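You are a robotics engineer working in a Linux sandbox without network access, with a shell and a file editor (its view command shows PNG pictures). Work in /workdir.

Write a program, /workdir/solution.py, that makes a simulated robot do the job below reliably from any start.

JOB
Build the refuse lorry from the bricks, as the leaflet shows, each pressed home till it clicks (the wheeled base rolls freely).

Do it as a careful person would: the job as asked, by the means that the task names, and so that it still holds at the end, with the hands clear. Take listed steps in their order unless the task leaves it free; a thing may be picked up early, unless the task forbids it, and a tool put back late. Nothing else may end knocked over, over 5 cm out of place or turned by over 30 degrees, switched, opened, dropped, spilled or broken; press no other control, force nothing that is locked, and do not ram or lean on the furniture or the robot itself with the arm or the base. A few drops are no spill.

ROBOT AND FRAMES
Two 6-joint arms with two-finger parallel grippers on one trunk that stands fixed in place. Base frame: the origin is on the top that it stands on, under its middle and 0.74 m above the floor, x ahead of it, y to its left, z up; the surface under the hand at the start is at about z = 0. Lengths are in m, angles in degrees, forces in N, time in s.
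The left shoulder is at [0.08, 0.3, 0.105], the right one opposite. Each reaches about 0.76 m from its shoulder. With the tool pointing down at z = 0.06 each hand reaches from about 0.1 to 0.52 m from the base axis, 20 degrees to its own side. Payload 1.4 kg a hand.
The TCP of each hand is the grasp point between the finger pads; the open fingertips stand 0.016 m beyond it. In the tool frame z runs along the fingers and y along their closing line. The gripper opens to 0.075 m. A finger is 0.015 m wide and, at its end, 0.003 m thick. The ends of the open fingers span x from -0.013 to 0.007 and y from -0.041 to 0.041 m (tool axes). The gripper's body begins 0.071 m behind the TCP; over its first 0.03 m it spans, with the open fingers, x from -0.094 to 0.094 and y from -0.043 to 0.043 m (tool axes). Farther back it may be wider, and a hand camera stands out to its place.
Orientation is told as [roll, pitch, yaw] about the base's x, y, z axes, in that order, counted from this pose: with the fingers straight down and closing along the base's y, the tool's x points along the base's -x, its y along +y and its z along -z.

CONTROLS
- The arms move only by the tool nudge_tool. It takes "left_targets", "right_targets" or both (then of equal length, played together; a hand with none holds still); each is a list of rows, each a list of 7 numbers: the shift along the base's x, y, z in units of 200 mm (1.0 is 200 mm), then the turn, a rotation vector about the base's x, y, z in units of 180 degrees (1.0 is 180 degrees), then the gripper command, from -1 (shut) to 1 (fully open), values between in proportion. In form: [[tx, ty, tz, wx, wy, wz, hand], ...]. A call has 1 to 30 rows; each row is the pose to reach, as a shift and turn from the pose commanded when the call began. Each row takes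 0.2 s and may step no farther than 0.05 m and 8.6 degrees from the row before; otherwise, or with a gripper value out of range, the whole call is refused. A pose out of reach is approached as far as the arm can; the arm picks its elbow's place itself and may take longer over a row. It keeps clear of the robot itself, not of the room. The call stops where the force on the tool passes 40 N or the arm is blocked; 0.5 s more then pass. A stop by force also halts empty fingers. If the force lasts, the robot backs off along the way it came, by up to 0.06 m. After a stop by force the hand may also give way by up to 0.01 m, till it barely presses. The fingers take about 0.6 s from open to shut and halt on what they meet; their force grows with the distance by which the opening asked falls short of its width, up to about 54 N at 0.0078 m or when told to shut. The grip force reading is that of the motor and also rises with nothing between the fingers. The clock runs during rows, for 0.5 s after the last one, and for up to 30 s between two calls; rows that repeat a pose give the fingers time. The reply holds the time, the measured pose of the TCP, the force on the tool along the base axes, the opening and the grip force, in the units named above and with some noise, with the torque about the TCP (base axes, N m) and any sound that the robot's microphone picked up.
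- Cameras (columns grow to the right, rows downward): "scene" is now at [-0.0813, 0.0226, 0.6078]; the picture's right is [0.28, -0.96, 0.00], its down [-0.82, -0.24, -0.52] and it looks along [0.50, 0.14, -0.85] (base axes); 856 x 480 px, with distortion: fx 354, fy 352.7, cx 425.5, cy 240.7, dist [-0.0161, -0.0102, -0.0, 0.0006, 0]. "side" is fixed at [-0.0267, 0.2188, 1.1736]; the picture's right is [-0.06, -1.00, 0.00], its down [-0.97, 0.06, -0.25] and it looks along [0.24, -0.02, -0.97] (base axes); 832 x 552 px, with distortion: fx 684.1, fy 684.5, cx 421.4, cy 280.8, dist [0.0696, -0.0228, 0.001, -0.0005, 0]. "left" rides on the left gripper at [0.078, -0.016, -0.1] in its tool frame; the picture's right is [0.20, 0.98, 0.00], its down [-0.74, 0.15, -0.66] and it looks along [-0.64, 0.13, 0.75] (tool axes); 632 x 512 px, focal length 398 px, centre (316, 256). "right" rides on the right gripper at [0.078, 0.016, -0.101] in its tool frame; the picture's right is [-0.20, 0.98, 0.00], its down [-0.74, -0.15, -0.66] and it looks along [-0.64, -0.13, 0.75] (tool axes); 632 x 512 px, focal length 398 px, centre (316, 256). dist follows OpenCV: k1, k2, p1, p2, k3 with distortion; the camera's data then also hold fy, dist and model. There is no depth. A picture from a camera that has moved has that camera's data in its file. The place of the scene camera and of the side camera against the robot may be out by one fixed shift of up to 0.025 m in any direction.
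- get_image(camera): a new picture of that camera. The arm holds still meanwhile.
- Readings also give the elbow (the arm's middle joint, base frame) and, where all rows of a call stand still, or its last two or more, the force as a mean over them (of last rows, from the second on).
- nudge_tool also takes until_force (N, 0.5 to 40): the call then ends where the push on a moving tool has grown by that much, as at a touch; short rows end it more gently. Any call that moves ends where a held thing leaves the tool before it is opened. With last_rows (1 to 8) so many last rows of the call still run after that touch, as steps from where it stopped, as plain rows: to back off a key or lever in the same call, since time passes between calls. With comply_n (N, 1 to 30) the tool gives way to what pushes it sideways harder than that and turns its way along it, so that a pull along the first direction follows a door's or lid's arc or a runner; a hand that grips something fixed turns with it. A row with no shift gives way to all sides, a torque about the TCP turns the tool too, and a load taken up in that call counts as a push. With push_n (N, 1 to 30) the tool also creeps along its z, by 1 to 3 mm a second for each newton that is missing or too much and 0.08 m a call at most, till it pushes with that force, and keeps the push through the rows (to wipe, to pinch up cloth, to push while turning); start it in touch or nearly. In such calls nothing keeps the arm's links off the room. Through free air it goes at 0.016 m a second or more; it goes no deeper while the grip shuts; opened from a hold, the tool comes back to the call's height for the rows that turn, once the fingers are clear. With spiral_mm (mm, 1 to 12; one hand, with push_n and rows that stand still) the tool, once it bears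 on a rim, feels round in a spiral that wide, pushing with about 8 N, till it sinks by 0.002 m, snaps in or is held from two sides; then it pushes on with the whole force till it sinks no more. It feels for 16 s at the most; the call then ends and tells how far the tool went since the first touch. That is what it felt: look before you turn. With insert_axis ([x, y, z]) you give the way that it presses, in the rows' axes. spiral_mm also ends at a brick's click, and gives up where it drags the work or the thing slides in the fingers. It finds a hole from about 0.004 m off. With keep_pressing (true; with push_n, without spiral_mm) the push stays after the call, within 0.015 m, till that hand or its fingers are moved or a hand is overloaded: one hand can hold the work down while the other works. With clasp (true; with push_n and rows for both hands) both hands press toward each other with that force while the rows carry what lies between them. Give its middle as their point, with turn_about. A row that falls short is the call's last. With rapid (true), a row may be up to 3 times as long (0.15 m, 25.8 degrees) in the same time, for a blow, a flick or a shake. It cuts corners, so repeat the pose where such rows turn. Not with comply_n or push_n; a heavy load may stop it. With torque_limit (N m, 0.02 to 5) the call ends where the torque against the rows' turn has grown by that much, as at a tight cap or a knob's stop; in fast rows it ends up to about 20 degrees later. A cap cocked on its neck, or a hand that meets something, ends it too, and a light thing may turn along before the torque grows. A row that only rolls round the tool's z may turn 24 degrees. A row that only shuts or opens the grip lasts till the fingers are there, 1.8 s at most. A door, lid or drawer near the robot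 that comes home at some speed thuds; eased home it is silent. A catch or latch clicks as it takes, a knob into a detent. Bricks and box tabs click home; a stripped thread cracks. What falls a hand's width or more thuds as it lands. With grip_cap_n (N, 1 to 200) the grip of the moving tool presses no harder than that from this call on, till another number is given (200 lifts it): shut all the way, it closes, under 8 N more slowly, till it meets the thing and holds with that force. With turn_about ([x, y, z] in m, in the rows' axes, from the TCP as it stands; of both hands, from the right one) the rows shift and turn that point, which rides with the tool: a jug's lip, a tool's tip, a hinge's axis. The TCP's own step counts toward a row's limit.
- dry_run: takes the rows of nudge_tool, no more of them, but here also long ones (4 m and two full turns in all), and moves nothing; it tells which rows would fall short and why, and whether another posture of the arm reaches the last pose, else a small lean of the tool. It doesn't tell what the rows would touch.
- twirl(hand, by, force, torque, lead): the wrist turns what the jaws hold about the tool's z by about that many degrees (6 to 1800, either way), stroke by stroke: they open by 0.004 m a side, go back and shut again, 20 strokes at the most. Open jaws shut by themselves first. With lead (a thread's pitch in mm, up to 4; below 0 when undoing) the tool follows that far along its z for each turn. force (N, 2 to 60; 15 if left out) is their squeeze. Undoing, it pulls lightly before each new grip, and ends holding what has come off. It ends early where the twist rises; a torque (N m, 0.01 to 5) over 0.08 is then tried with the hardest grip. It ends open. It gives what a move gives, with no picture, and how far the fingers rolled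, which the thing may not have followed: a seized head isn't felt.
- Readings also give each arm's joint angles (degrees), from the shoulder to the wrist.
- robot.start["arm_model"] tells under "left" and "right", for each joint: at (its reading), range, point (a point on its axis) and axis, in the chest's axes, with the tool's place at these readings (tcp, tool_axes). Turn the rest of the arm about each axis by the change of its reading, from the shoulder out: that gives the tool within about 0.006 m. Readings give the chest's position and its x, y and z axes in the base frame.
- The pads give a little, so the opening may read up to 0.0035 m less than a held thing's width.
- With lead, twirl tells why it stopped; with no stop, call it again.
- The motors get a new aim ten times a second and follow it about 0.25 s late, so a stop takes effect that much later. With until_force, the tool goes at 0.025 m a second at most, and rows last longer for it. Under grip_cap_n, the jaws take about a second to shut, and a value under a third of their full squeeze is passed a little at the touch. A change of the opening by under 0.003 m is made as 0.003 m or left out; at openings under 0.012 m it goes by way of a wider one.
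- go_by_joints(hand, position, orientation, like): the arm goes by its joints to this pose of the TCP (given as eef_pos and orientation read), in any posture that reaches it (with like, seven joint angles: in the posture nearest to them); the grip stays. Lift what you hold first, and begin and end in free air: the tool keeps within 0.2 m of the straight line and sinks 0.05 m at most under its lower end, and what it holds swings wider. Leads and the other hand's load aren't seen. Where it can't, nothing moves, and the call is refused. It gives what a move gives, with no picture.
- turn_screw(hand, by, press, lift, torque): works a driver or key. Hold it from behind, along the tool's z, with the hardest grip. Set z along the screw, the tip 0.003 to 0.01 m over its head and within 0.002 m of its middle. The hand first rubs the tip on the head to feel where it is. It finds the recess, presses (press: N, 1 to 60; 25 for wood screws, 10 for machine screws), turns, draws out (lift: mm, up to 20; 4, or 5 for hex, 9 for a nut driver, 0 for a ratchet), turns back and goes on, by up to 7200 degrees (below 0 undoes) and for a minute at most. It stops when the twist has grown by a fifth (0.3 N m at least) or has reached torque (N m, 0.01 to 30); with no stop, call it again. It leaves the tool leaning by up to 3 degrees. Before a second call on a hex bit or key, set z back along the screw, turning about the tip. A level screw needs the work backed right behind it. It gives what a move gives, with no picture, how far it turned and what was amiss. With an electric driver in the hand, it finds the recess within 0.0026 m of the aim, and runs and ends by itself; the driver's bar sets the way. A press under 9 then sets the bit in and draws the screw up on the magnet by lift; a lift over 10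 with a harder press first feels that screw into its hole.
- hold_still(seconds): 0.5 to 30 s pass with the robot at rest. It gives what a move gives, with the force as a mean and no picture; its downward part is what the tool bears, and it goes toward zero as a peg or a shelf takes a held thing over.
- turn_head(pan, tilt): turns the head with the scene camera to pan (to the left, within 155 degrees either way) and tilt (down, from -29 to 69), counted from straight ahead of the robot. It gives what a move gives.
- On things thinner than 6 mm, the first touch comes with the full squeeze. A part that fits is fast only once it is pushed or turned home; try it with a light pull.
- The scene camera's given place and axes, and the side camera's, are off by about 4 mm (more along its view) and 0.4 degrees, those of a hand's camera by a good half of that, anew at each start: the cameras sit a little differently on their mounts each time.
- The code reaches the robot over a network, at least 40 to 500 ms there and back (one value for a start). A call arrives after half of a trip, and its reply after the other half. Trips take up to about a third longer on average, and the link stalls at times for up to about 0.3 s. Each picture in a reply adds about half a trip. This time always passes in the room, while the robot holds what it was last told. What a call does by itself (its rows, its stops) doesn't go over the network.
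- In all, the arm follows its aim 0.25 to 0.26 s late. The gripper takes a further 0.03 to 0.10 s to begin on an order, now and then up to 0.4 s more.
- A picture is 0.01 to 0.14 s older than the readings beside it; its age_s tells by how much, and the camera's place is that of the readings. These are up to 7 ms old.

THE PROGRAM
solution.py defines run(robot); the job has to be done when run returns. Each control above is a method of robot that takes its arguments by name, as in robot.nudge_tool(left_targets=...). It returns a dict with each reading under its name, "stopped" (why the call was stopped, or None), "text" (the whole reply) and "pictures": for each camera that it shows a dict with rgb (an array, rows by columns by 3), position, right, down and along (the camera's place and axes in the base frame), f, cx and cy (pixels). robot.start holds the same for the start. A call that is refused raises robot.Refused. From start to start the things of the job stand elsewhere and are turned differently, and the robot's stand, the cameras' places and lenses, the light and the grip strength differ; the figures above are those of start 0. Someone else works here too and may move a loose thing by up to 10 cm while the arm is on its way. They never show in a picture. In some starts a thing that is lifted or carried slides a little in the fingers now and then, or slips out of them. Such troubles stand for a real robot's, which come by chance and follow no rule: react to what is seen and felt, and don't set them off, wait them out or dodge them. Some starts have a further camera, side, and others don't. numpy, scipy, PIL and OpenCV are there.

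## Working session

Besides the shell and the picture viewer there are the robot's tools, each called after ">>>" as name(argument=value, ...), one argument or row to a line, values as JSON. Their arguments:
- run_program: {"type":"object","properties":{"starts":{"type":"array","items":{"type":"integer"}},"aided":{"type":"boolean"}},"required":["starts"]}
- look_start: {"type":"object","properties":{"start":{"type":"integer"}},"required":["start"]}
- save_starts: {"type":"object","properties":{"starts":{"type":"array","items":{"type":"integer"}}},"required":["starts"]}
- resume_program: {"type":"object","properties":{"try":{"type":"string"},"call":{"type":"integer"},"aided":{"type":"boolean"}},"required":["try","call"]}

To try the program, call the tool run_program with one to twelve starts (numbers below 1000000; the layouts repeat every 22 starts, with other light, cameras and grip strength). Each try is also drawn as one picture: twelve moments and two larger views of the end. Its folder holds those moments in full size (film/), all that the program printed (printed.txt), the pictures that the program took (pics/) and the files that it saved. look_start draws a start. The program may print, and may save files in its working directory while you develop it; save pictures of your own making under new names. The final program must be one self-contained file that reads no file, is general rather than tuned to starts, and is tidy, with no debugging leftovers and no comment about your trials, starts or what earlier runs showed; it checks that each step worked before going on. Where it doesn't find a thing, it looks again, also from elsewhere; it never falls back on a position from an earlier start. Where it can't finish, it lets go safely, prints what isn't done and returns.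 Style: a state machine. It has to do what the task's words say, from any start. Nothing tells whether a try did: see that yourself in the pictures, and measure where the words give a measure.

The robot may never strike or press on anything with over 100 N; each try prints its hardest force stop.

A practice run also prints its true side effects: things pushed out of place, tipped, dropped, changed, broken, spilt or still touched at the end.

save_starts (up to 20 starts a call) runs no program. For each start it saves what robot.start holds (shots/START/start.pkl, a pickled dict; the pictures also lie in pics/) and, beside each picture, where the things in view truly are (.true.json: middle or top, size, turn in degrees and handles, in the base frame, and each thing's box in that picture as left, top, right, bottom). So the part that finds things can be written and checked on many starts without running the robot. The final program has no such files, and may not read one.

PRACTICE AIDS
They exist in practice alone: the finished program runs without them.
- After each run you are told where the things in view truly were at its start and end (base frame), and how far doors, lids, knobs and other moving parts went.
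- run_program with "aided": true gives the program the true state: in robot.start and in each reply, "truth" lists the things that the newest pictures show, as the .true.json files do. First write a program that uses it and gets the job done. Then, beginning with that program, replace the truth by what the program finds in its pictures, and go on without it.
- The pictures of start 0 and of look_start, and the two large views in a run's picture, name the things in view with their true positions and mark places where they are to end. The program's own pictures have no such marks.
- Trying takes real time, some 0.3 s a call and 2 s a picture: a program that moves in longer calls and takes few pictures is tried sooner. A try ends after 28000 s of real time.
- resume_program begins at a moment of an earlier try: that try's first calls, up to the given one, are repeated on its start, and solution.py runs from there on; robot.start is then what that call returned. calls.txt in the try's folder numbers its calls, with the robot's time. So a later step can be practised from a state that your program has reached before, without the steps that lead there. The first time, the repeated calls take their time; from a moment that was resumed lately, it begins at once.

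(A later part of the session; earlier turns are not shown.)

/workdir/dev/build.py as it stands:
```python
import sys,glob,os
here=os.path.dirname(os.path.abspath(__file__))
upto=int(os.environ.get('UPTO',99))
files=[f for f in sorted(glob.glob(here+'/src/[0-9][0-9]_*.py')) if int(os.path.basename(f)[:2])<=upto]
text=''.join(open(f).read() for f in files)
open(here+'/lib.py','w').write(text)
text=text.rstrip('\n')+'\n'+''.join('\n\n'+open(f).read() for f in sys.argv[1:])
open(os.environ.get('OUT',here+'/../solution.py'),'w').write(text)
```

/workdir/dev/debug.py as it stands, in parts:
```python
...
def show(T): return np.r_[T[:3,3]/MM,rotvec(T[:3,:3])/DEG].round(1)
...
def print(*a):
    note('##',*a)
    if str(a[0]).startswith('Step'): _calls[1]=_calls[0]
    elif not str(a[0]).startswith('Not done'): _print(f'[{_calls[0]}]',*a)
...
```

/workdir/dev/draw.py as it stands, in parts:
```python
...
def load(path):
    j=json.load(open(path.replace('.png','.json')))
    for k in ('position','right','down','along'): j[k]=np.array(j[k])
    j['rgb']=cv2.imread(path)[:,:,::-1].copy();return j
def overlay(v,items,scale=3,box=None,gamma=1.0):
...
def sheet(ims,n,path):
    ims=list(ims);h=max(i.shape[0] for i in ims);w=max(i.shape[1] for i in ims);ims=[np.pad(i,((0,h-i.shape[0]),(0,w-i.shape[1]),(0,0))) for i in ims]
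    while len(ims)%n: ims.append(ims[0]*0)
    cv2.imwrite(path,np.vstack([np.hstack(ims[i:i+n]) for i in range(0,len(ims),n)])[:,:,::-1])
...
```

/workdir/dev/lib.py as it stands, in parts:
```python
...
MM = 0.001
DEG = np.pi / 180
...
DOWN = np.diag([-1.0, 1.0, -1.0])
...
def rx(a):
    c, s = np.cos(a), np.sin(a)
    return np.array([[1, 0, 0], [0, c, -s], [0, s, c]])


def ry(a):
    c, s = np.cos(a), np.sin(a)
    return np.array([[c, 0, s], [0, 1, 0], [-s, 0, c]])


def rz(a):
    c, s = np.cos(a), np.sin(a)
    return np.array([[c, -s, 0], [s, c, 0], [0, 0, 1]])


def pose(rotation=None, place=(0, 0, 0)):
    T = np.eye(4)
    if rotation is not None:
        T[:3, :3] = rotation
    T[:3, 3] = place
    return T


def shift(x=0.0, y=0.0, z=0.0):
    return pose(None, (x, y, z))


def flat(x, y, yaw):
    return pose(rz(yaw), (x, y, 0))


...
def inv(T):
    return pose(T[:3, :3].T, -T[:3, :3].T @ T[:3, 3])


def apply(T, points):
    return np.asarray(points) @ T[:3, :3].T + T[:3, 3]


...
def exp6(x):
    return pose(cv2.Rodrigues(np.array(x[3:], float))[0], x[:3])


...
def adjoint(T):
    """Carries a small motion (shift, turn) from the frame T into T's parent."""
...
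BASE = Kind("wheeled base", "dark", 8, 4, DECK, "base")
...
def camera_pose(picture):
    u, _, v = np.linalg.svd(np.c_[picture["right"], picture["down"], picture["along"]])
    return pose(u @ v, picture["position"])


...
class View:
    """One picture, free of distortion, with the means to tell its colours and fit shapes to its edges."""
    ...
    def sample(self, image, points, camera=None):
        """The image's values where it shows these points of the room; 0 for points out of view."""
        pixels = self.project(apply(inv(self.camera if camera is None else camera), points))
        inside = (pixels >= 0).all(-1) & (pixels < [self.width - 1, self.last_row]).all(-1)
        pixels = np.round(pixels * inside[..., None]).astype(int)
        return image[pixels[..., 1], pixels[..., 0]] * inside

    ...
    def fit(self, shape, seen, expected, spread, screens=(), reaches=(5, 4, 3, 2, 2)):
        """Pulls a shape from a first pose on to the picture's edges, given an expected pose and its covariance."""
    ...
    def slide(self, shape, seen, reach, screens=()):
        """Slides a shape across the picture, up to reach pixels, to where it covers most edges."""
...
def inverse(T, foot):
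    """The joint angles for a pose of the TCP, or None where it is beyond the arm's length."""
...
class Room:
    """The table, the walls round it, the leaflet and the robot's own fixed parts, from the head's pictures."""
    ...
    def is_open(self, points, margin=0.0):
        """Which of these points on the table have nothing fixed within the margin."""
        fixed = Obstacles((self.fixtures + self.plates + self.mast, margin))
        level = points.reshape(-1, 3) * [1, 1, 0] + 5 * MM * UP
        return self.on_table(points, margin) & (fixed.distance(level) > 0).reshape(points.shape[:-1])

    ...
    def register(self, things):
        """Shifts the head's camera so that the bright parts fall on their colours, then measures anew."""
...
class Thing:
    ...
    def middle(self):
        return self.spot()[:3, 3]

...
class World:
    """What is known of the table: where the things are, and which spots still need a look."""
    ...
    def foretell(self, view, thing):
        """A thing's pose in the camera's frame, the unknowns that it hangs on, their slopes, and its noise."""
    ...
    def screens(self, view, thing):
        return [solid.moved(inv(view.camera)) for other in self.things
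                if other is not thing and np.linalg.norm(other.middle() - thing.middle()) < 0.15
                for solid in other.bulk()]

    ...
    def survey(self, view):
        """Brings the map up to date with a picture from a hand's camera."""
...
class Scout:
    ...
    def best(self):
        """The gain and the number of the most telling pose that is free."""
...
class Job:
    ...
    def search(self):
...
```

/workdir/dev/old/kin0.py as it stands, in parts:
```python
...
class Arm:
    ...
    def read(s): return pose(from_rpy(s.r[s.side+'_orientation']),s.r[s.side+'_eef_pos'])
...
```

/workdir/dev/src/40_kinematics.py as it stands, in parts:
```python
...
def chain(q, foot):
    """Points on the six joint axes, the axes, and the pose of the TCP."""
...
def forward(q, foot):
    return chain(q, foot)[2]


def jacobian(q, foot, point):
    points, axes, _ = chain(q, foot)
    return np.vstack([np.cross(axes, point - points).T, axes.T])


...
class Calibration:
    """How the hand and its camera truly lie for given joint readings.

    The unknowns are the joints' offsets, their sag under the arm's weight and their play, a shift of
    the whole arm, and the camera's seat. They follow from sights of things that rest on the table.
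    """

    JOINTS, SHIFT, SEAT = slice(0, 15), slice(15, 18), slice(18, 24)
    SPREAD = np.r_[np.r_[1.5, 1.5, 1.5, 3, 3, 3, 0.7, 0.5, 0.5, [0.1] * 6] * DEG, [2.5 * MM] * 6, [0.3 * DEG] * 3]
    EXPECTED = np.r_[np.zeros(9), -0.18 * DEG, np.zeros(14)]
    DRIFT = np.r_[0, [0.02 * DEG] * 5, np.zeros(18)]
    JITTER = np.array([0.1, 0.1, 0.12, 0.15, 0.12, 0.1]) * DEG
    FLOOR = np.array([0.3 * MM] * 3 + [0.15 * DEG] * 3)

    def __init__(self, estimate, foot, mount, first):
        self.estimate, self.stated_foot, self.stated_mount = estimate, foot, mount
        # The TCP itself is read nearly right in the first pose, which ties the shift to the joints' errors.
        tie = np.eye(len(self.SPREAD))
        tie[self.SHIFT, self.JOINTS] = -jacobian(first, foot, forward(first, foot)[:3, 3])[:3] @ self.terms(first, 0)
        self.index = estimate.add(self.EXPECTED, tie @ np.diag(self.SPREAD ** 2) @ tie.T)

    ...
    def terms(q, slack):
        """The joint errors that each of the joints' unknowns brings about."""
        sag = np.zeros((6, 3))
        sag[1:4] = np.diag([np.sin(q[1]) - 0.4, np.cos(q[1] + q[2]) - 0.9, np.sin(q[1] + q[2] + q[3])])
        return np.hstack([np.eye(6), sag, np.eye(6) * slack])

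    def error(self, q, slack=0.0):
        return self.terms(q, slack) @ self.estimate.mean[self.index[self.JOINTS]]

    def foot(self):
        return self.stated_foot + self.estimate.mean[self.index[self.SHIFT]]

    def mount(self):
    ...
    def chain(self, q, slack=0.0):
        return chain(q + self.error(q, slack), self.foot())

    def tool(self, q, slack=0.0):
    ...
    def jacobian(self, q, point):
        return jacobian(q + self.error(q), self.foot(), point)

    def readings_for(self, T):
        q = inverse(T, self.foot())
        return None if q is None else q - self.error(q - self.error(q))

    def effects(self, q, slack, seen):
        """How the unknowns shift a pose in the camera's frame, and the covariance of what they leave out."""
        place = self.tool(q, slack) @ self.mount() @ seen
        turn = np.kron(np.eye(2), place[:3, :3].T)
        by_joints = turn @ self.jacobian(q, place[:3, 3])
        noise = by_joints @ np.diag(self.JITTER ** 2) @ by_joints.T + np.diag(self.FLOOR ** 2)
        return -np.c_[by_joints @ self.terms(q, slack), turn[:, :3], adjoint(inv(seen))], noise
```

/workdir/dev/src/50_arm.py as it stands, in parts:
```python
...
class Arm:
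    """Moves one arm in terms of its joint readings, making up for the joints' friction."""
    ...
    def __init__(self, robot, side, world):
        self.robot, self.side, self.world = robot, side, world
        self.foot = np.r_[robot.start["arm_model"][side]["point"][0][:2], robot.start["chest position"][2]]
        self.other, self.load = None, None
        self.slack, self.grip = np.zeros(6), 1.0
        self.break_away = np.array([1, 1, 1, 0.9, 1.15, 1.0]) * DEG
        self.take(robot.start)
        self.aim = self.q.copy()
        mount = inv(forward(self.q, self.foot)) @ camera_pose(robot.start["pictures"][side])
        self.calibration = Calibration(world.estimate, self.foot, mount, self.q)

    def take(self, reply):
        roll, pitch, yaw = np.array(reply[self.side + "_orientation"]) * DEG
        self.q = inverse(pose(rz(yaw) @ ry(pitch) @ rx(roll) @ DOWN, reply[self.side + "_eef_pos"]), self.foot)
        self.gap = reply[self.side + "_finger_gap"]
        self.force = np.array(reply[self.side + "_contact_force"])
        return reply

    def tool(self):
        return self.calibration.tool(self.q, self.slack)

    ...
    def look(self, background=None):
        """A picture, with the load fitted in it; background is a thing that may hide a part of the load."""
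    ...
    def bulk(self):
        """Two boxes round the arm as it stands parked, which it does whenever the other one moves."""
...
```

View /workdir/dev/t.png

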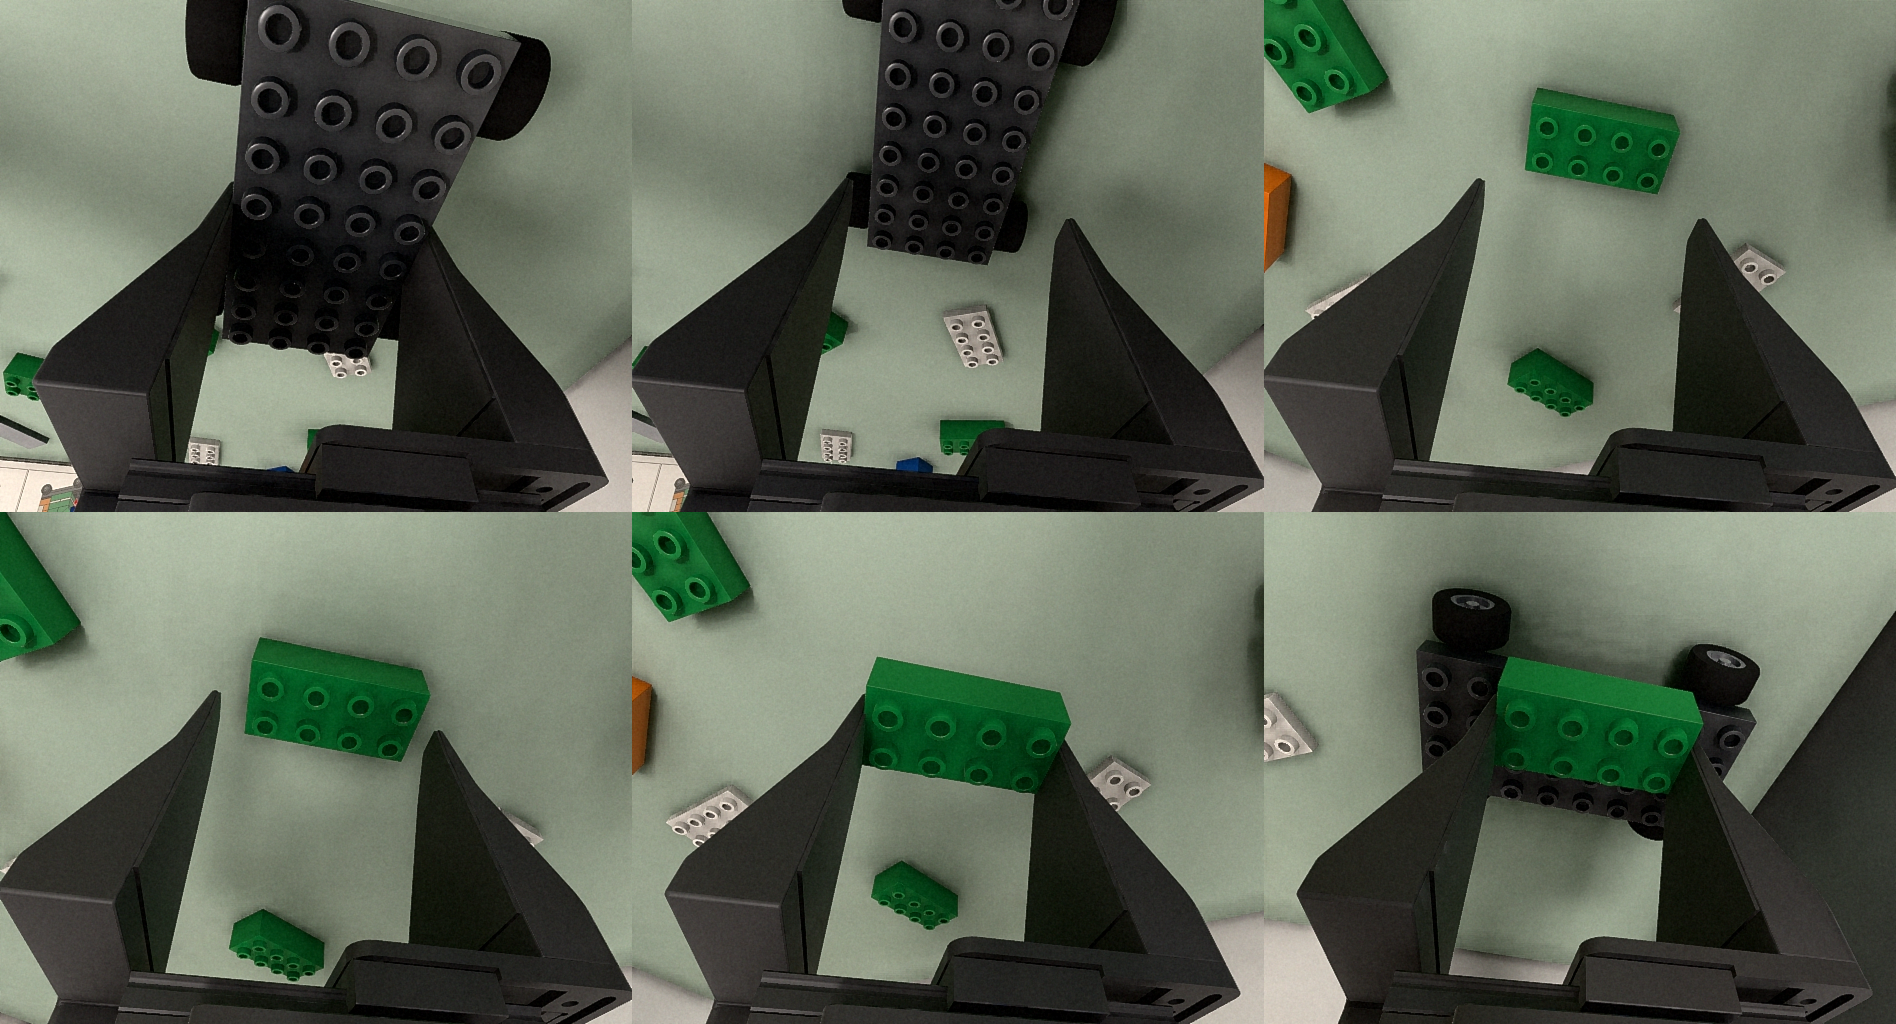

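```bash
cd /workdir && cat > /tmp/a1.py <<'E'
import sys;sys.path.insert(0,'/workdir/dev')
from draw import *
import glob
run,st=sys.argv[1],int(sys.argv[2]);last=int(sys.argv[3])
S=pickle.load(open(f'shots/{st}/start.pkl','rb'))
class Rb: start=S
w=World();L,R=Arm(Rb,'left',w),Arm(Rb,'right',w);L.other,R.other=R,L;A=dict(left=L,right=R)
heads=[View(load(f)) for f in sorted(glob.glob(run+'/pics/*_scene.png'))[-3:]]
w.room=Room(heads,[L.foot,R.foot]);w.unseen=1.0*w.room.is_open(w.cells,8*MM)
orig=World.absorb
def absorb(self,view,thing,fit):
    seen=self.foretell(view,thing)[0]
    free=view.fit(thing.shape,fit.seen,fit.seen,np.diag(np.square([.02]*3+[.1]*3)),self.screens(view,thing),(2,2,2))
    P=view.camera@free.seen
    if np.linalg.norm(seen[:3,3])<0.27 and thing.kind.length>.05 and thing.kind.form!='tile' and free.share>.8: print('     ',thing.kind.name[:14].ljust(14),(P[:3,3]/MM).round(1),'tilt',(P[:2,2]/DEG).round(1),round(free.score,2))
    orig(self,view,thing,fit)
World.absorb=absorb
for f in sorted(glob.glob(run+'/pics/*_left.png')):
    n=int(os.path.basename(f)[:3])
    if n==0 or n>last or n in map(int,sys.argv[4:]): continue
    p=load(f);a=L
    class R2:
        def get_image(self,camera): return {'pictures':{camera:p}}
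    a.robot=R2();v=a.look();print(n,(a.q/DEG).round(0));w.survey(v)
print(w.estimate.mean[L.calibration.index[:15]]/DEG,w.estimate.mean[L.calibration.index[15:21]]/MM)
E
ls runs/027_start9/pics/*left.png | tail -12 | xargs -n1 basename | tr '\n' ' '; python3 /tmp/a1.py runs/027_start9 9 126 114 117 | tail -90
```

```text
095_left.png 100_left.png 102_left.png 106_left.png 108_left.png 115_left.png 117_left.png 122_left.png 124_left.png 126_left.png 132_left.png 134_left.png 13 [ 72.  -4.  13. -13. -10. -87.]
15 [ 11.  -5.  13. -13. -11. -85.]
18 [ 43.   9.  -2. -19.  -9. -88.]
20 [-46.  19. -16. -15.   0.  -0.]
24 [ 60.  37. -41. -16.   1.  -0.]
      green 2x4 bric [364.  688.1  -1.5] tilt [ 1.2 -0.8] 0.89
27 [ 78.  -5.  13. -13.   9.  87.]
37 [-63.  -4.  12. -14. -10. -87.]
39 [-18.  -5.  13. -13.  -9. -86.]
42 [ 30.  36. -39. -18.  -0.  -0.]
44 [-31.  37. -41. -16.  -0.   1.]
47 [ 36.  18. -13. -15.  12. -35.]
50 [ 90.  20. -17. -13.   0.   0.]
74 [ 37.  54. -62. -22. -13.  39.]
77 [ 52.  53. -61. -20. -13.  39.]
      green 2x4 bric [367.9 682.3   3. ] tilt [ 0.9 -0.5] 0.93
79 [  9.  17. -11. -15. -12.  36.]
83 [108.  -5.  13. -13.   9.  87.]
85 [ 77.   9.  -2. -19.   9.  88.]
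88 [  3.  -6.  13. -13.  10.  87.]
      orange 1x4 bri [231.1 284.3  -1. ] tilt [ 0.8 -0.8] 0.92
90 [ -9.  -8.  25. -31.  -0.   1.]
      wheeled base   [330.6 259.9  -0.1] tilt [0.2 0.4] 0.93
93 [-34. -19.  40. -41.  24. -23.]
      wheeled base   [330.6 261.    1. ] tilt [-0.1  0.6] 0.91
95 [  -1.  -13.   30.  -27.  -16. -101.]
      wheeled base   [330.3 262.5  -0.8] tilt [0.4 0.3] 0.89
      orange 1x4 bri [232.7 283.7  -1. ] tilt [-0.   0.4] 0.88
100 [ 18. -26.  46. -45. -26.  16.]
      wheeled base   [329.8 262.6   0. ] tilt [ 0.4 -0. ] 0.92
102 [-17. -12.  30. -27.  15. 104.]
      wheeled base   [330.3 261.6  -0.1] tilt [0.2 0.1] 0.91
      orange 1x4 bri [232.4 283.9  -0.8] tilt [0.5 0.2] 0.92
106 [-18.  -2.  23. -24.  -0. -80.]
      wheeled base   [330.  260.8   0.1] tilt [0.5 0.3] 0.9
      orange 1x4 bri [232.5 283.3  -0.2] tilt [ 0.2 -0.1] 0.86
108 [-18.  -0.  30. -33.  -0. -80.]
      wheeled base   [331.4 261.8  -0.1] tilt [0.2 0.2] 0.84
115 [-18.  -2.  23. -25.  -1. -80.]
      orange 1x4 bri [231.  283.9   1.1] tilt [ 0.3 -0.3] 0.86
122 [ 85.   7.  14. -24.  -0. -84.]
124 [ 52.  10.  12. -26.  -1.  -3.]
      green 2x4 bric [239.4 516.6   0.8] tilt [ 1.2 -0.8] 0.91
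126 [ 53.  12.  19. -35.  -1.  -3.]
      green 2x4 bric [236.8 518.6   0.6] tilt [ 1.  -1.1] 0.88
[ 0.28 -0.02  1.    3.28  0.49 -0.15  0.81 -0.13 -0.34 -0.18  0.    0.    0.    0.    0.  ] [18.21 -2.29 -1.89 -2.93  0.36 -1.09]
```

```bash
cd /workdir && cat >> /tmp/a1.py <<'E'
ims=[]
for n in (122,134):
    p=load(f'{run}/pics/{n}_left.png')
    class R2:
        def get_image(self,camera): return {'pictures':{camera:p}}
    L.robot=R2();v=L.look();best=None
    for dz in (-.01,0,.01,.02):
      for yaw in (-2,1,4):
        seen=inv(v.camera)@shift(z=dz)@flat(0.054,0.594,yaw*DEG)
        s,seen=v.slide(BASE.shape,seen,40)
        f=v.fit(BASE.shape,seen,seen,np.diag(np.square([.02]*3+[.1]*3)))
        f=v.fit(BASE.shape,f.seen,f.seen,np.diag(np.square([.02]*3+[.1]*3)))
        if best is None or f.score>best.score: best=f
    print(n,L.q/DEG,show(v.camera@best.seen),best.score,'tool',show(L.tool()))
    ims.append(overlay(v,[(BASE.shape,best.seen)],1.5))
sheet(ims,2,'dev/t.png')
E
python3 /tmp/a1.py runs/027_start9 9 108 114 117 | tail -3
```

```text
[ 0.27 -0.11  1.28  3.1   0.51 -0.1   0.82 -0.07 -0.23 -0.18  0.    0.    0.    0.    0.  ] [18.46 -2.29 -0.98 -2.93  0.5  -1.24]
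122 [ 84.87   6.61  13.75 -24.15  -0.15 -84.35] [ 51.31 589.68   8.88   1.     1.56   1.7 ] 0.9132094182612508 tool [  58.62  594.     93.35    1.09 -179.61    0.36]
134 [ 95.34  11.72  14.25 -28.9   -1.35  -3.54] [ 51.35 590.18   7.66   1.02   1.8    1.8 ] 0.5367084942037694 tool [  51.77  565.47   65.71  129.36 -124.96    2.27]
```

```bash
cd /workdir && awk '{n=substr($1,2)+0} n>=662&&n<=726' runs/027_start12/notes.txt | cut -c1-120; for r in "242 270" "675 704" "895 925"; do set -- $r; awk -v a=$1 -v b=$2 '{n=substr($1,2)+0} n>=a&&n<=b' runs/027_start0/notes.txt | grep "  align"| cut -c1-120; done;  awk '{n=substr($1,2)+0} n>=160&&n<=200' runs/027_start12/notes.txt | cut -c1-140
```

```text
[662] down [ 1.4  1.  -0.3 -0.1  0.2  0. ] [ 0.3 -0.8  1.4]
[665] held 0.0626 0.74 [ 0.9  2.3  1.4  0.9 -0.   0. ]
[665] > bring 35
[668] > lower 36
[670] > align 36
[671]   align [1.94 4.73 0.45] h 3.4 [ 1.2 -0. ] (0.72, 0.64, 0.72)
[673]   align [-1.22  1.18 -0.16] h 4.9 [-0.3  0.1] (0.72, 0.64, 0.7)
[675]   align [ 0.16  0.44 -0.12] h 5.1 [-0.6  0.3] (0.72, 0.62, 0.7)
[677]   align [ 0.39  0.35 -0.12] h 5.2 [-0.7  0.4] (0.73, 0.64, 0.7)
[679]   align [-0.27  0.65 -0.14] h 5.4 [-0.9  0.4] (0.72, 0.62, 0.7)
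[681]   align [-0.13  0.54 -0.11] h 5.5 [-1.   0.4] (0.73, 0.62, 0.71)
[683]   align [ 0.02  0.44 -0.13] h 5.7 [-1.1  0.4] (0.73, 0.64, 0.71)
[685]   align [ 0.2   0.37 -0.1 ] h 5.8 [-1.3  0.5] (0.72, 0.64, 0.71)
[687]   align [ 0.3   0.28 -0.09] h 5.9 [-1.3  0.6] (0.74, 0.62, 0.71)
[689]   align [ 0.25  0.33 -0.17] h 6.1 [-1.5  0.7] (0.75, 0.64, 0.71)
[691]   align [-0.42  0.67 -0.14] h 6.2 [-1.7  0.5] (0.73, 0.64, 0.71)
[693]   align [-0.23  0.57 -0.15] h 6.3 [-1.8  0.5] (0.72, 0.63, 0.71)
[694] > press 37
[696]   light [ 0.9 -0.5  2.8 -0.4  2.5  0.2] [-1.5 -0.3  8.2] (0.76, 0.73, 0.62)
[699]   hard [ 0.7 -0.5  2.9 -0.4  2.7  0.3] [-2.  -1.9 29.1] [ 0.7 -0.1  4.8] (0.77, 0.72, 0.66)
[701] > align 37
[702]   align [-0.05  0.89 -0.13] h 2.9 [-2.4 -0.2] (0.74, 0.64, 0.69)
[704]   align [ 0.14  0.3  -0.12] h 3.2 [-2.7 -0. ] (0.74, 0.64, 0.69)
[706]   align [ 0.29  0.21 -0.12] h 3.3 [-2.8  0.1] (0.72, 0.64, 0.69)
[708]   align [-0.21  0.47 -0.15] h 3.5 [-2.8  0. ] (0.73, 0.63, 0.69)
[710]   align [-0.11  0.43 -0.12] h 3.5 [-3. -0.] (0.73, 0.64, 0.69)
[712]   align [ 0.14  0.29 -0.15] h 3.6 [-3.1  0.1] (0.74, 0.62, 0.7)
[714]   align [ 0.28  0.19 -0.13] h 3.9 [-3.3  0.2] (0.75, 0.64, 0.7)
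[716]   align [ 0.34  0.21 -0.14] h 3.9 [-3.2  0.3] (0.75, 0.64, 0.7)
[718]   align [-0.12  0.39 -0.12] h 4.0 [-3.2  0.2] (0.75, 0.65, 0.7)
[720]   align [ 0.06  0.32 -0.12] h 4.1 [-3.4  0.2] (0.74, 0.62, 0.7)
[722]   align [ 0.17  0.25 -0.15] h 4.2 [-3.5  0.3] (0.75, 0.64, 0.7)
[724]   align [ 0.23  0.19 -0.15] h 4.2 [-3.5  0.3] (0.75, 0.65, 0.7)
[724] > press 39
[726]   light [ 0.4  0.   3.  -0.3  3.8  0.2] [-1.  -1.1  8.6] (0.78, 0.73, 0.67)
[247]   align [-1.53  4.05 -0.02] h 3.9 [ 1.3 -0.3] (0.81, 0.79, 0.91)
[249]   align [-1.07  0.51  0.  ] h 4.8 [0.3 0.2] (0.81, 0.76, 0.78)
[251]   align [ 0.21  0.46 -0.01] h 4.6 [0.3 0.4] (0.8, 0.75, 0.78)
[253]   align [-0.41  0.47 -0.02] h 4.6 [0.3 0.4] (0.82, 0.76, 0.78)
[255]   align [-0.44  0.44 -0.04] h 4.6 [0.3 0.4] (0.81, 0.76, 0.78)
[257]   align [-0.51  0.44 -0.02] h 4.6 [0.3 0.3] (0.82, 0.76, 0.78)
[259]   align [-0.48  0.44 -0.04] h 4.6 [0.3 0.3] (0.81, 0.76, 0.79)
[261]   align [-0.48  0.44 -0.04] h 4.6 [0.3 0.3] (0.81, 0.75, 0.78)
[263]   align [-0.44  0.45 -0.04] h 4.5 [0.2 0.4] (0.82, 0.76, 0.78)
[265]   align [ 1.38  0.39 -0.04] h 4.4 [0.4 0.8] (0.81, 0.76, 0.79)
[267]   align [-1.26  0.48 -0.06] h 4.6 [0.2 0.3] (0.82, 0.75, 0.78)
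[269]   align [ 0.29  0.43 -0.03] h 4.4 [0.3 0.6] (0.82, 0.76, 0.78)
[681]   align [-0.49  0.4  -0.05] h 3.9 [-0.1 -0.1] (0.75, 0.82, 0.8)
[683]   align [-0.52  0.38 -0.04] h 3.9 [-0.1 -0.1] (0.75, 0.82, 0.8)
[685]   align [-0.32  0.36 -0.03] h 3.9 [-0.  -0.1] (0.76, 0.83, 0.8)
[687]   align [-0.28  0.35 -0.03] h 3.8 [-0.  -0.2] (0.76, 0.83, 0.8)
[689]   align [ 0.14  0.33 -0.02] h 3.1 [-0.1 -0.3] (0.77, 0.84, 0.8)
[691]   align [ 0.08  0.33 -0.02] h 3.1 [-0.1 -0.3] (0.76, 0.84, 0.8)
[693]   align [ 0.05  0.33 -0.03] h 3.1 [-0.1 -0.2] (0.77, 0.84, 0.8)
[695]   align [ 0.01  0.33 -0.03] h 3.1 [-0.1 -0.2] (0.76, 0.84, 0.8)
[697]   align [-0.02  0.32 -0.05] h 3.0 [-0.1 -0.2] (0.76, 0.85, 0.8)
[699]   align [-0.11  0.33 -0.03] h 3.0 [-0.1 -0.3] (0.75, 0.85, 0.8)
[701]   align [-0.17  0.31 -0.04] h 3.0 [-0.1 -0.3] (0.77, 0.85, 0.8)
[703]   align [-0.22  0.33 -0.05] h 2.9 [-0.1 -0.2] (0.77, 0.85, 0.8)
[902]   align [-1.14 -0.59  0.04] h 5.1 [-0.1  0.1] (0.74, 0.66, 0.89)
[904]   align [-0.31  0.7   0.04] h 4.6 [-0.1 -0.3] (0.74, 0.65, 0.89)
[906]   align [0.45 0.44 0.04] h 4.7 [ 0.1 -0.4] (0.74, 0.66, 0.89)
[908]   align [0.38 0.43 0.05] h 4.6 [ 0.2 -0.4] (0.74, 0.66, 0.89)
[910]   align [-0.37  0.4   0.02] h 4.7 [-0.  -0.3] (0.73, 0.66, 0.89)
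[912]   align [-0.38  0.38  0.02] h 4.7 [-0.  -0.3] (0.73, 0.66, 0.89)
[914]   align [-0.38  0.37  0.02] h 4.7 [-0.1 -0.3] (0.73, 0.66, 0.89)
[916]   align [-0.38  0.36  0.02] h 4.6 [-0.  -0.3] (0.73, 0.65, 0.89)
[918]   align [-0.41  0.35  0.02] h 4.6 [-0.1 -0.3] (0.74, 0.66, 0.89)
[920]   align [-0.42  0.35  0.02] h 4.6 [-0.1 -0.3] (0.73, 0.66, 0.89)
[922]   align [-0.45  0.37  0.03] h 4.6 [-0.  -0.3] (0.74, 0.66, 0.89)
[924]   align [-0.22  0.34  0.01] h 4.6 [ 0.  -0.3] (0.73, 0.66, 0.89)
[162]   hard [ 0.2  0.3 -0.3 -0.6 -0.2 -0.1] [-0.5  0.9 30.8] [0.1 1.1 5. ] (0.78, 0.8, 0.6)
[162] > release 15
[163] ## Step 2: the green 2x4 brick is home.
[165] > decide 16
[165] > reach 16 right black plate [  0.43  -0.19 124.01] tilt 0 w 0.064 to None
[167] > grip 16
[169] poised [ 0.9  1.7 -1.1  0.2 -0.  -0.1]
[170] trimmed [ 0.8  0.2 -2.   0.4  0.  -0. ]
[171] down [ 0.3 -0.9 -5.7  0.9 -0.4  0.1] [-2.4 -1.2  5.4]
[171] ## grip: the fingers did not get down beside the black plate
[171] > recover 16
[174] > decide 16
[174] > reach 16 right black plate [  0.43  -0.19 124.02] tilt 0 w 0.064 to None
[176] > grip 16
[178] poised [ 1.   1.2 -2.   0.2 -0.1 -0.1]
[181] trimmed [-0.2 -0.  -2.3 -0.1 -0.4  0.1]
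[182] down [ 0.9  0.4 -5.   0.  -0.3  0.1] [-2.2 -0.6  4.5]
[182] ## grip: the fingers did not get down beside the black plate
[182] > recover 16
[185] > decide 16
[185] > reach 16 right black plate [  0.43  -0.19 124.  ] tilt 0 w 0.064 to None
[187] > grip 16
[189] poised [ 0.6  1.9 -1.4  0.1 -0.2 -0.2]
[192] trimmed [ 0.7 -0.1 -2.3  0.5 -0.1  0. ]
[193] down [ 1.9 -0.3 -2.2  0.6  0.1  0.1] [-1.5 -0.1  3.1]
[194] ## grip: the black plate is not properly between the fingers
[194] > recover 17
[197] > decide 17
[197] > reach 17 right black plate [  0.43  -0.19 123.98] tilt 0 w 0.064 to None
[199] > grip 17
```

```bash
cd /workdir && cat > dev/pics.py <<'E'
import sys,os;sys.path.insert(0,os.path.dirname(__file__));from draw import *
def pics(run):
    """call number -> picture path"""
    calls=[l.split() for l in open(run+'/calls.txt') if l[0].isdigit()]
    nums=[int(c[0]) for c in calls if c[3]=='get_image']
    fs=sorted(glob.glob(run+'/pics/*.png'),key=lambda f:int(os.path.basename(f).split('_')[0]))
    fs=[f for f in fs if not os.path.basename(f).startswith('000_')]
    return nums,fs
if __name__=='__main__':
    run=sys.argv[1];nums,fs=pics(run);print(len(nums),len(fs),fs[:3],nums[:3])
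E
python3 dev/pics.py runs/027_start12; head -12 runs/027_start12/calls.txt; grep -n "_calls\[0\]" dev/debug.py | cut -c1-100; tail -2 runs/027_start12/calls.txt; cat runs/027_start12/pics/$(ls runs/027_start12/pics | grep json | sed -n 30p)
```

```text
285 285 ['runs/027_start12/pics/006_scene.png', 'runs/027_start12/pics/008_scene.png', 'runs/027_start12/pics/010_scene.png'] [4, 6, 8]
1 5.1 s nudge_tool
2 10.2 s nudge_tool
3 11.7 s turn_head
4 11.9 s get_image
5 13.6 s turn_head
6 13.8 s get_image
7 15.6 s turn_head
8 15.7 s get_image
9 20.6 s nudge_tool
10 20.8 s get_image
11 23.7 s nudge_tool
12 23.9 s get_image
6:def note(*a): _print(f'[{_calls[0]}]',*a,file=_log,flush=True)
9:    if str(a[0]).startswith('Step'): _calls[1]=_calls[0]
10:    elif not str(a[0]).startswith('Not done'): _print(f'[{_calls[0]}]',*a)
29:            _calls[0]+=1
30:            if _calls[0]-_calls[1]>220: raise _Cap
776 1104.2 s nudge_tool
777 1104.4 s get_image
{"position": [0.1879, -0.1784, 0.1832], "right": [0.3078, 0.8038, 0.509], "down": [0.5022, -0.5917, 0.6307], "along": [0.808, 0.0615, -0.5859], "f": 397.5, "cx": 316.0, "cy": 256.0, "age_s": 0.044}
```

```bash
cd /workdir && cat > dev/pics.py <<'E'
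import sys,os;sys.path.insert(0,os.path.dirname(__file__));from draw import *
def pics(run):
    """call number -> picture path"""
    calls=[l.split() for l in open(run+'/calls.txt') if l[0].isdigit()]
    nums=[int(c[0]) for c in calls if c[3]=='get_image']
    fs=sorted(glob.glob(run+'/pics/*.png'),key=lambda f:int(os.path.basename(f).split('_')[0]))
    fs=[f for f in fs if not os.path.basename(f).startswith('000_')]
    return dict(zip(nums[::-1],fs[::-1]))
def readings(run,f):
    side=f.split('_')[-1][:-4];S=pickle.load(open(f"shots/{int(run.split('start')[1])%22}/start.pkl",'rb'))
    foot=np.r_[S['arm_model'][side]['point'][0][:2],S['chest position'][2]]
    roll,pitch,yaw=np.array(S[side+'_orientation'])*DEG
    mount=inv(pose(rz(yaw)@ry(pitch)@rx(roll)@DOWN,S[side+'_eef_pos']))@camera_pose(S['pictures'][side])
    return inverse(camera_pose(load(f))@inv(mount),foot)
if __name__=='__main__':
    # pics.py run first last [step] [cols] [scale]: contact sheet of the pictures of these calls
    run=sys.argv[1];P=pics(run);a=[float(x) for x in sys.argv[2:]]+[None]*3;ims=[]
    for n in [n for n in sorted(P) if a[0]<=n<=a[1]][::int(a[2] or 1)]:
        im=cv2.imread(P[n])[:,:,::-1].copy();s=a[4] or 1;im=cv2.resize((255*(im/255.)**0.8).astype(np.uint8),None,fx=s,fy=s,interpolation=cv2.INTER_AREA)
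        cv2.putText(im,str(n),(5,20),0,0.7,(255,0,0),2);ims.append(im)
    sheet(ims,int(a[3] or 3),'dev/t.png')
E
python3 - <<'E'
import sys;sys.path.insert(0,'/workdir/dev')
from pics import *
np.set_printoptions(precision=2)
for run,a,b in (('runs/027_start0',900,925),('runs/027_start0',247,270)):
    P=pics(run)
    for n in sorted(P):
        if a<=n<=b: print(n,readings(run,P[n])/DEG)
E
python3 dev/pics.py runs/027_start12 165 202 1 4 0.7
```

```text
902 [-36.65  12.51  -1.99 -11.45   4.86 -72.27]
904 [-36.66  12.45  -1.93 -11.65   4.44 -72.26]
906 [-36.63  12.47  -1.96 -11.8    4.5  -72.29]
908 [-36.65  12.47  -1.96 -11.82   4.51 -72.29]
910 [-36.68  12.47  -1.99 -11.61   4.51 -72.27]
912 [-36.64  12.46  -1.97 -11.62   4.51 -72.27]
914 [-36.67  12.45  -1.96 -11.62   4.51 -72.26]
916 [-36.66  12.46  -1.96 -11.64   4.51 -72.27]
918 [-36.69  12.46  -1.98 -11.59   4.51 -72.27]
920 [-36.71  12.44  -1.95 -11.61   4.52 -72.26]
922 [-36.72  12.46  -1.95 -11.64   4.51 -72.26]
924 [-36.67  12.45  -1.95 -11.68   4.51 -72.27]
247 [-36.91  13.17  11.77 -26.42   1.66 -72.18]
249 [-36.83  13.14  11.81 -26.55   2.86 -72.25]
251 [-36.81  13.14  11.79 -26.78   2.86 -72.25]
253 [-36.76  13.15  11.77 -26.68   2.87 -72.23]
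255 [-36.74  13.15  11.77 -26.67   2.88 -72.23]
257 [-36.78  13.17  11.75 -26.66   2.88 -72.23]
259 [-36.83  13.15  11.78 -26.65   2.88 -72.22]
261 [-36.79  13.16  11.77 -26.64   2.88 -72.23]
263 [-36.84  13.15  11.79 -26.7    2.88 -72.2 ]
265 [-36.86  13.14  11.86 -27.17   2.88 -72.21]
267 [-36.84  13.1   11.9  -26.61   2.87 -72.2 ]
269 [-36.82  13.16  11.81 -26.86   2.88 -72.2 ]
```

View /workdir/dev/t.png

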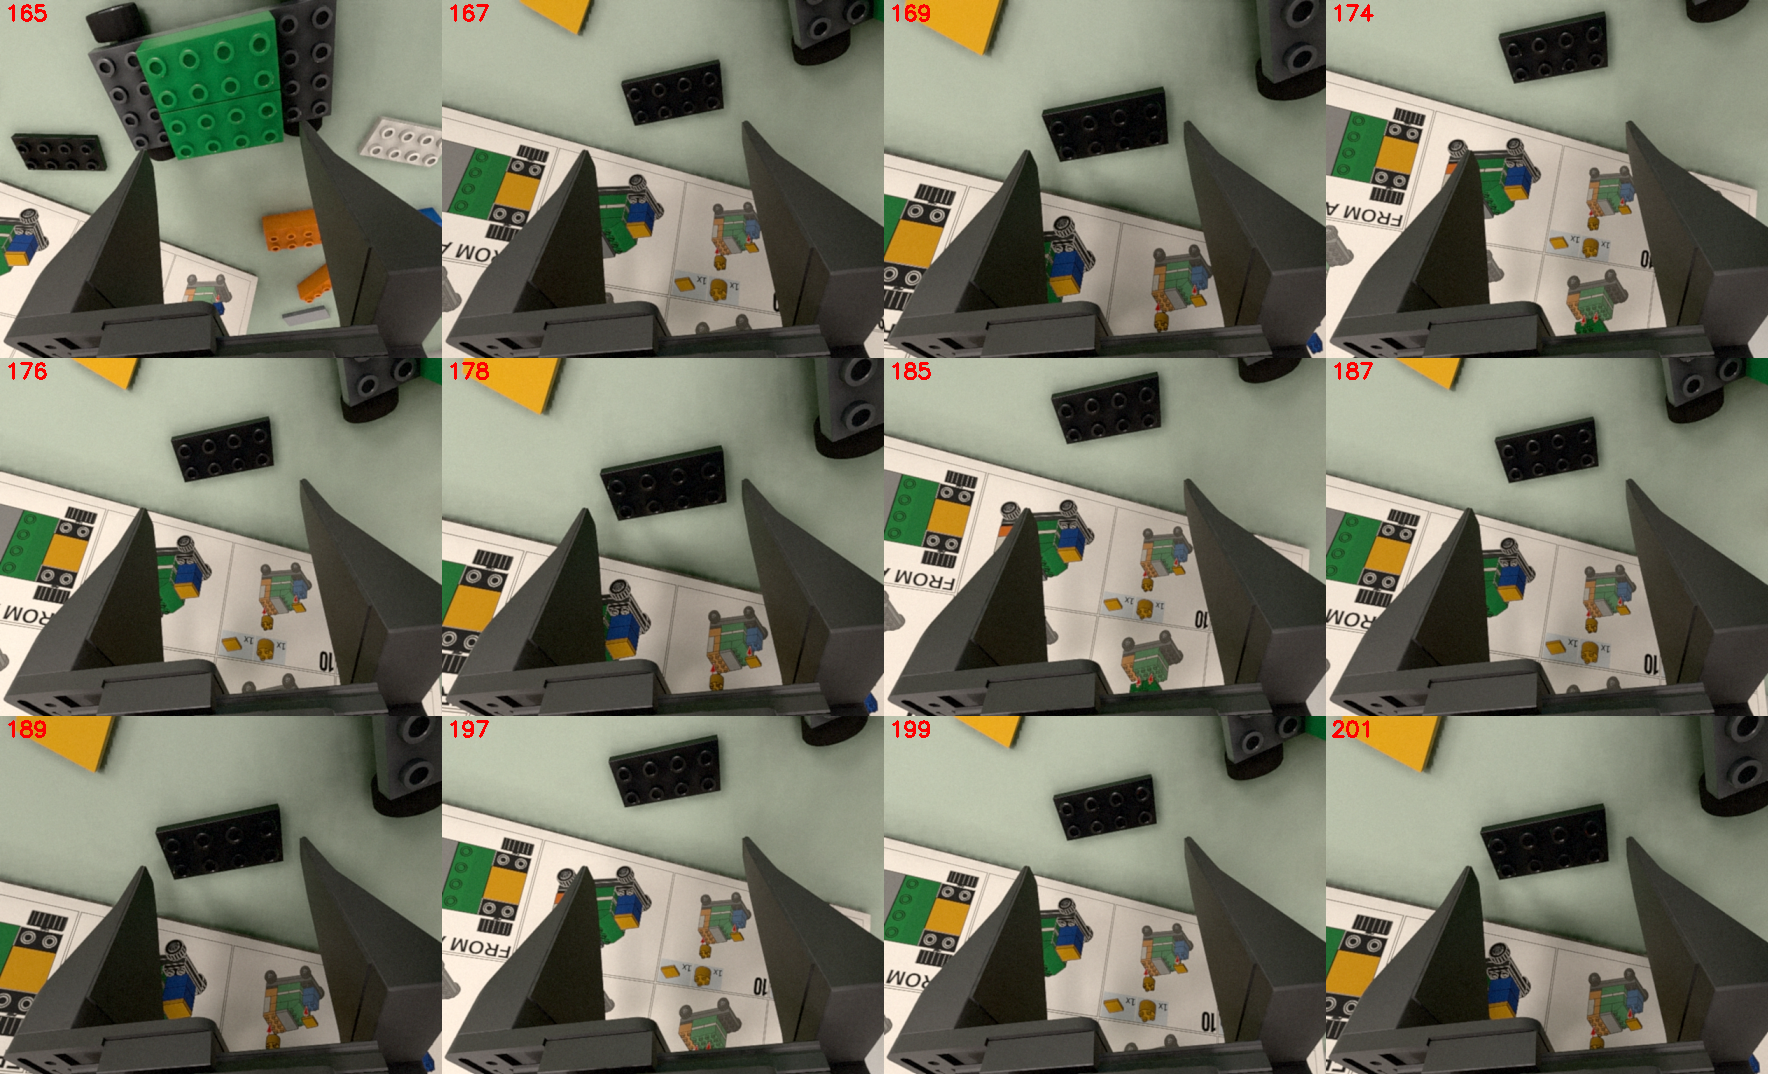

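```bash
cd /workdir && python3 - <<'E'
import re
def sub(f,a,b,n=1):
    s=open(f).read();assert s.count(a)==n,(f,a,s.count(a));open(f,'w').write(s.replace(a,b))
K='dev/src/40_kinematics.py'
sub(K,'''    JOINTS, SHIFT, SEAT = slice(0, 15), slice(15, 18), slice(18, 24)
    SPREAD = np.r_[np.r_[1.5, 1.5, 1.5, 3, 3, 3, 0.7, 0.5, 0.5, [0.1] * 6] * DEG, [2.5 * MM] * 6, [0.3 * DEG] * 3]
    EXPECTED = np.r_[np.zeros(9), -0.18 * DEG, np.zeros(14)]
    DRIFT = np.r_[0, [0.02 * DEG] * 5, np.zeros(18)]
''','''    JOINTS, SHIFT, LEAN, SEAT = slice(0, 15), slice(15, 18), slice(18, 20), slice(20, 26)
    SPREAD = np.r_[np.r_[1.5, 1.5, 1.5, 3, 3, 3, 0.7, 0.5, 0.5, [0.1] * 6] * DEG,
                   [2.5 * MM] * 3, [1 * DEG] * 2, [2.5 * MM] * 3, [0.3 * DEG] * 3]
    EXPECTED = np.r_[np.zeros(9), -0.18 * DEG, np.zeros(16)]
    DRIFT = np.r_[0, [0.02 * DEG] * 5, np.zeros(20)]
''')
sub(K,'''        tie[self.SHIFT, self.JOINTS] = -jacobian(first, foot, forward(first, foot)[:3, 3])[:3] @ self.terms(first, 0)
''','''        tcp = forward(first, foot)[:3, 3]
        tie[self.SHIFT, self.JOINTS] = -jacobian(first, foot, tcp)[:3] @ self.terms(first, 0)
        tie[self.SHIFT, self.LEAN] = -adjoint(shift(*foot - tcp))[:3, 3:5]
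''')
sub(K,'''    def foot(self):
        return self.stated_foot + self.estimate.mean[self.index[self.SHIFT]]
''','''    def stand(self):
        """How the whole arm is shifted and leans."""
        mean = self.estimate.mean[self.index]
        return shift(*self.stated_foot) @ exp6(np.r_[mean[self.SHIFT], mean[self.LEAN], 0]) @ shift(*-self.stated_foot)
''')
sub(K,'''        return chain(q + self.error(q, slack), self.foot())
''','''        points, axes, T = chain(q + self.error(q, slack), self.stated_foot)
        stand = self.stand()
        return apply(stand, points), axes @ stand[:3, :3].T, stand @ T
''')
sub(K,'''        return jacobian(q + self.error(q), self.foot(), point)
''','''        points, axes, _ = self.chain(q)
        return np.vstack([np.cross(axes, point - points).T, axes.T])
''')
sub(K,"q = inverse(T, self.foot())","q = inverse(inv(self.stand()) @ T, self.stated_foot)")
sub(K,"return -np.c_[by_joints @ self.terms(q, slack), turn[:, :3], adjoint(inv(seen))], noise",
"""by_stand = adjoint(inv(place) @ shift(*self.stated_foot))[:, :5]
        return -np.c_[by_joints @ self.terms(q, slack), by_stand, adjoint(inv(seen))], noise""")
E
python3 dev/build.py dev/debug.py
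cat > dev/replay.py <<'E'
import sys,os;sys.path.insert(0,os.path.dirname(__file__));from pics import *
import time,re
class Cam:
    def __init__(s,p): s.p=p
    def get_image(s,camera): return {'pictures':{camera:s.p}}
def start_of(run):
    f=run+'/start.pkl'
    if os.path.exists(f): return pickle.load(open(f,'rb'))
    return pickle.load(open(f"shots/{int(run.split('start')[1])}/start.pkl",'rb'))
def rebuild(run,last=None,verbose=False,skip=()):
    """replays the pictures of a run up to a call (default: the end of study_base)"""
    class Rb: start=start_of(run)
    if last is None: last=int(re.search(r'\[(\d+)\] > decide',open(run+'/notes.txt').read())[1])
    w=World();L,R=Arm(Rb,'left',w),Arm(Rb,'right',w);L.other,R.other=R,L;A=dict(left=L,right=R);P=pics(run)
    w.room=Room([View(load(P[n])) for n in sorted(P) if 'scene' in P[n]][:3],[L.foot,R.foot]);w.unseen=1.0*w.room.is_open(w.cells,8*MM);views={}
    for n in sorted(P):
        side=P[n].split('_')[-1][:-4]
        if n>last or side not in A or n in skip: continue
        a=A[side];a.robot=Cam(load(P[n]));v=a.look();old=set(w.things);w.survey(v);views[n]=v
        if verbose: print(n,side,(a.q/DEG).round(),'+',[t.kind.name for t in w.things if t not in old],'-',[t.kind.name for t in old if t not in w.things])
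    w.room.register(w.things)
    return w,L,R,views
def truth(s):
    return json.load(open(f'shots/{s%22}/pics/000_scene.true.json'))['things']
def plan_picture(w,k=420,extra=()):
    X,Y=np.meshgrid(np.arange(0.85,-0.2,-1/k),np.arange(0.95,-0.8,-1/k),indexing='ij');P=np.dstack([X,Y,0*X]);im=np.zeros(X.shape+(3,),np.uint8)
    for v in w.room.views:
        x=np.dstack([v.sample(v.rgb[...,c],P) for c in range(3)]);im=np.where(x.sum(2,keepdims=True)>0,x,im).astype(np.uint8)
    px=lambda p:(np.c_[(0.95-p[:,1])*k,(0.85-p[:,0])*k]).astype(np.int32)
    for s in w.room.fixtures+w.room.plates: cv2.polylines(im,[cv2.convexHull(px(s.corners))],True,(255,0,0),1)
    for t in w.things:
        for s in t.bulk(): cv2.polylines(im,[cv2.convexHull(px(s.corners))],True,(255,0,255),1)
    return im
if __name__=='__main__':
    ims=[]
    for path in sys.argv[1:]:
        w,L,R,views=rebuild(path);s=int(re.search(r'start(\d+)',path)[1]);E=[]
        for t in truth(s):
            x=min(w.things,key=lambda x:np.linalg.norm(x.middle()[:2]-t['centre'][:2]));e=(x.middle()[:2]-t['centre'][:2])/MM;E.append(np.linalg.norm(e))
            if E[-1]>6: print('  ',t['name'],x.kind.name,e)
        print(path,len(w.things),'err',np.mean(E).round(1),np.max(E).round(1))
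        for a in(L,R):
            i=a.calibration.index;m=w.estimate.mean[i];sd=np.sqrt(np.diag(w.estimate.covariance))[i]
            print('  ',m[:9]/DEG,'shift',m[15:18]/MM,'lean',m[18:20]/DEG,'+-',sd[18:20]/DEG,'mount',m[20:23]/MM,'+-',sd[20:23]/MM)
        ims.append(plan_picture(w))
    sheet(ims,2,'dev/t.png')
E
python3 dev/replay.py runs/027_start{0,9,12}
```

```text
runs/027_start0 21 err 2.5 4.5
   [ 1.02  0.29  0.28  2.85 -3.57  0.31  0.47 -0.08 -0.27] shift [13.69  5.07 -4.55] lean [ 0.08 -0.78] +- [0.07 0.13] mount [ 2.34 -0.28 -3.41] +- [0.69 0.71 0.63]
   [ 0.03  0.15 -0.61 -2.8  -0.48  3.02 -0.08 -0.   -0.02] shift [-14.67   2.95  -1.73] lean [-0.27 -0.45] +- [0.46 0.48] mount [0.58 0.24 0.21] +- [1.14 1.55 1.56]
runs/027_start9 21 err 2.0 4.5
   [-0.49  1.05  0.31  3.75  0.26 -0.21  0.4  -0.1  -0.29] shift [16.74  1.54 -5.06] lean [ 0.15 -1.26] +- [0.05 0.11] mount [-2.85  0.65 -1.11] +- [0.67 0.54 0.47]
   [-0.05  0.67  0.11  0.92  0.65 -0.89  0.43  0.   -0.  ] shift [ 4.62 -1.11  4.25] lean [ 0.01 -0.22] +- [0.57 0.53] mount [ 0.46  0.81 -2.5 ] +- [1.11 1.74 1.49]
runs/027_start12 21 err 1.4 3.3
   [ 0.69  0.7  -1.2  -5.33 -0.63  0.83  0.15  0.   -0.12] shift [-27.32  -1.59  -0.39] lean [ 0.2  -0.63] +- [0.2  0.27] mount [ 0.03 -0.22 -1.69] +- [0.87 1.19 1.12]
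   [-0.67  0.25  1.12  2.96  1.72 -2.02 -0.27  0.    0.15] shift [16.67 -1.93 -1.88] lean [-0.41 -0.81] +- [0.11 0.14] mount [-0.19  2.19  2.16] +- [0.68 0.61 0.54]
```

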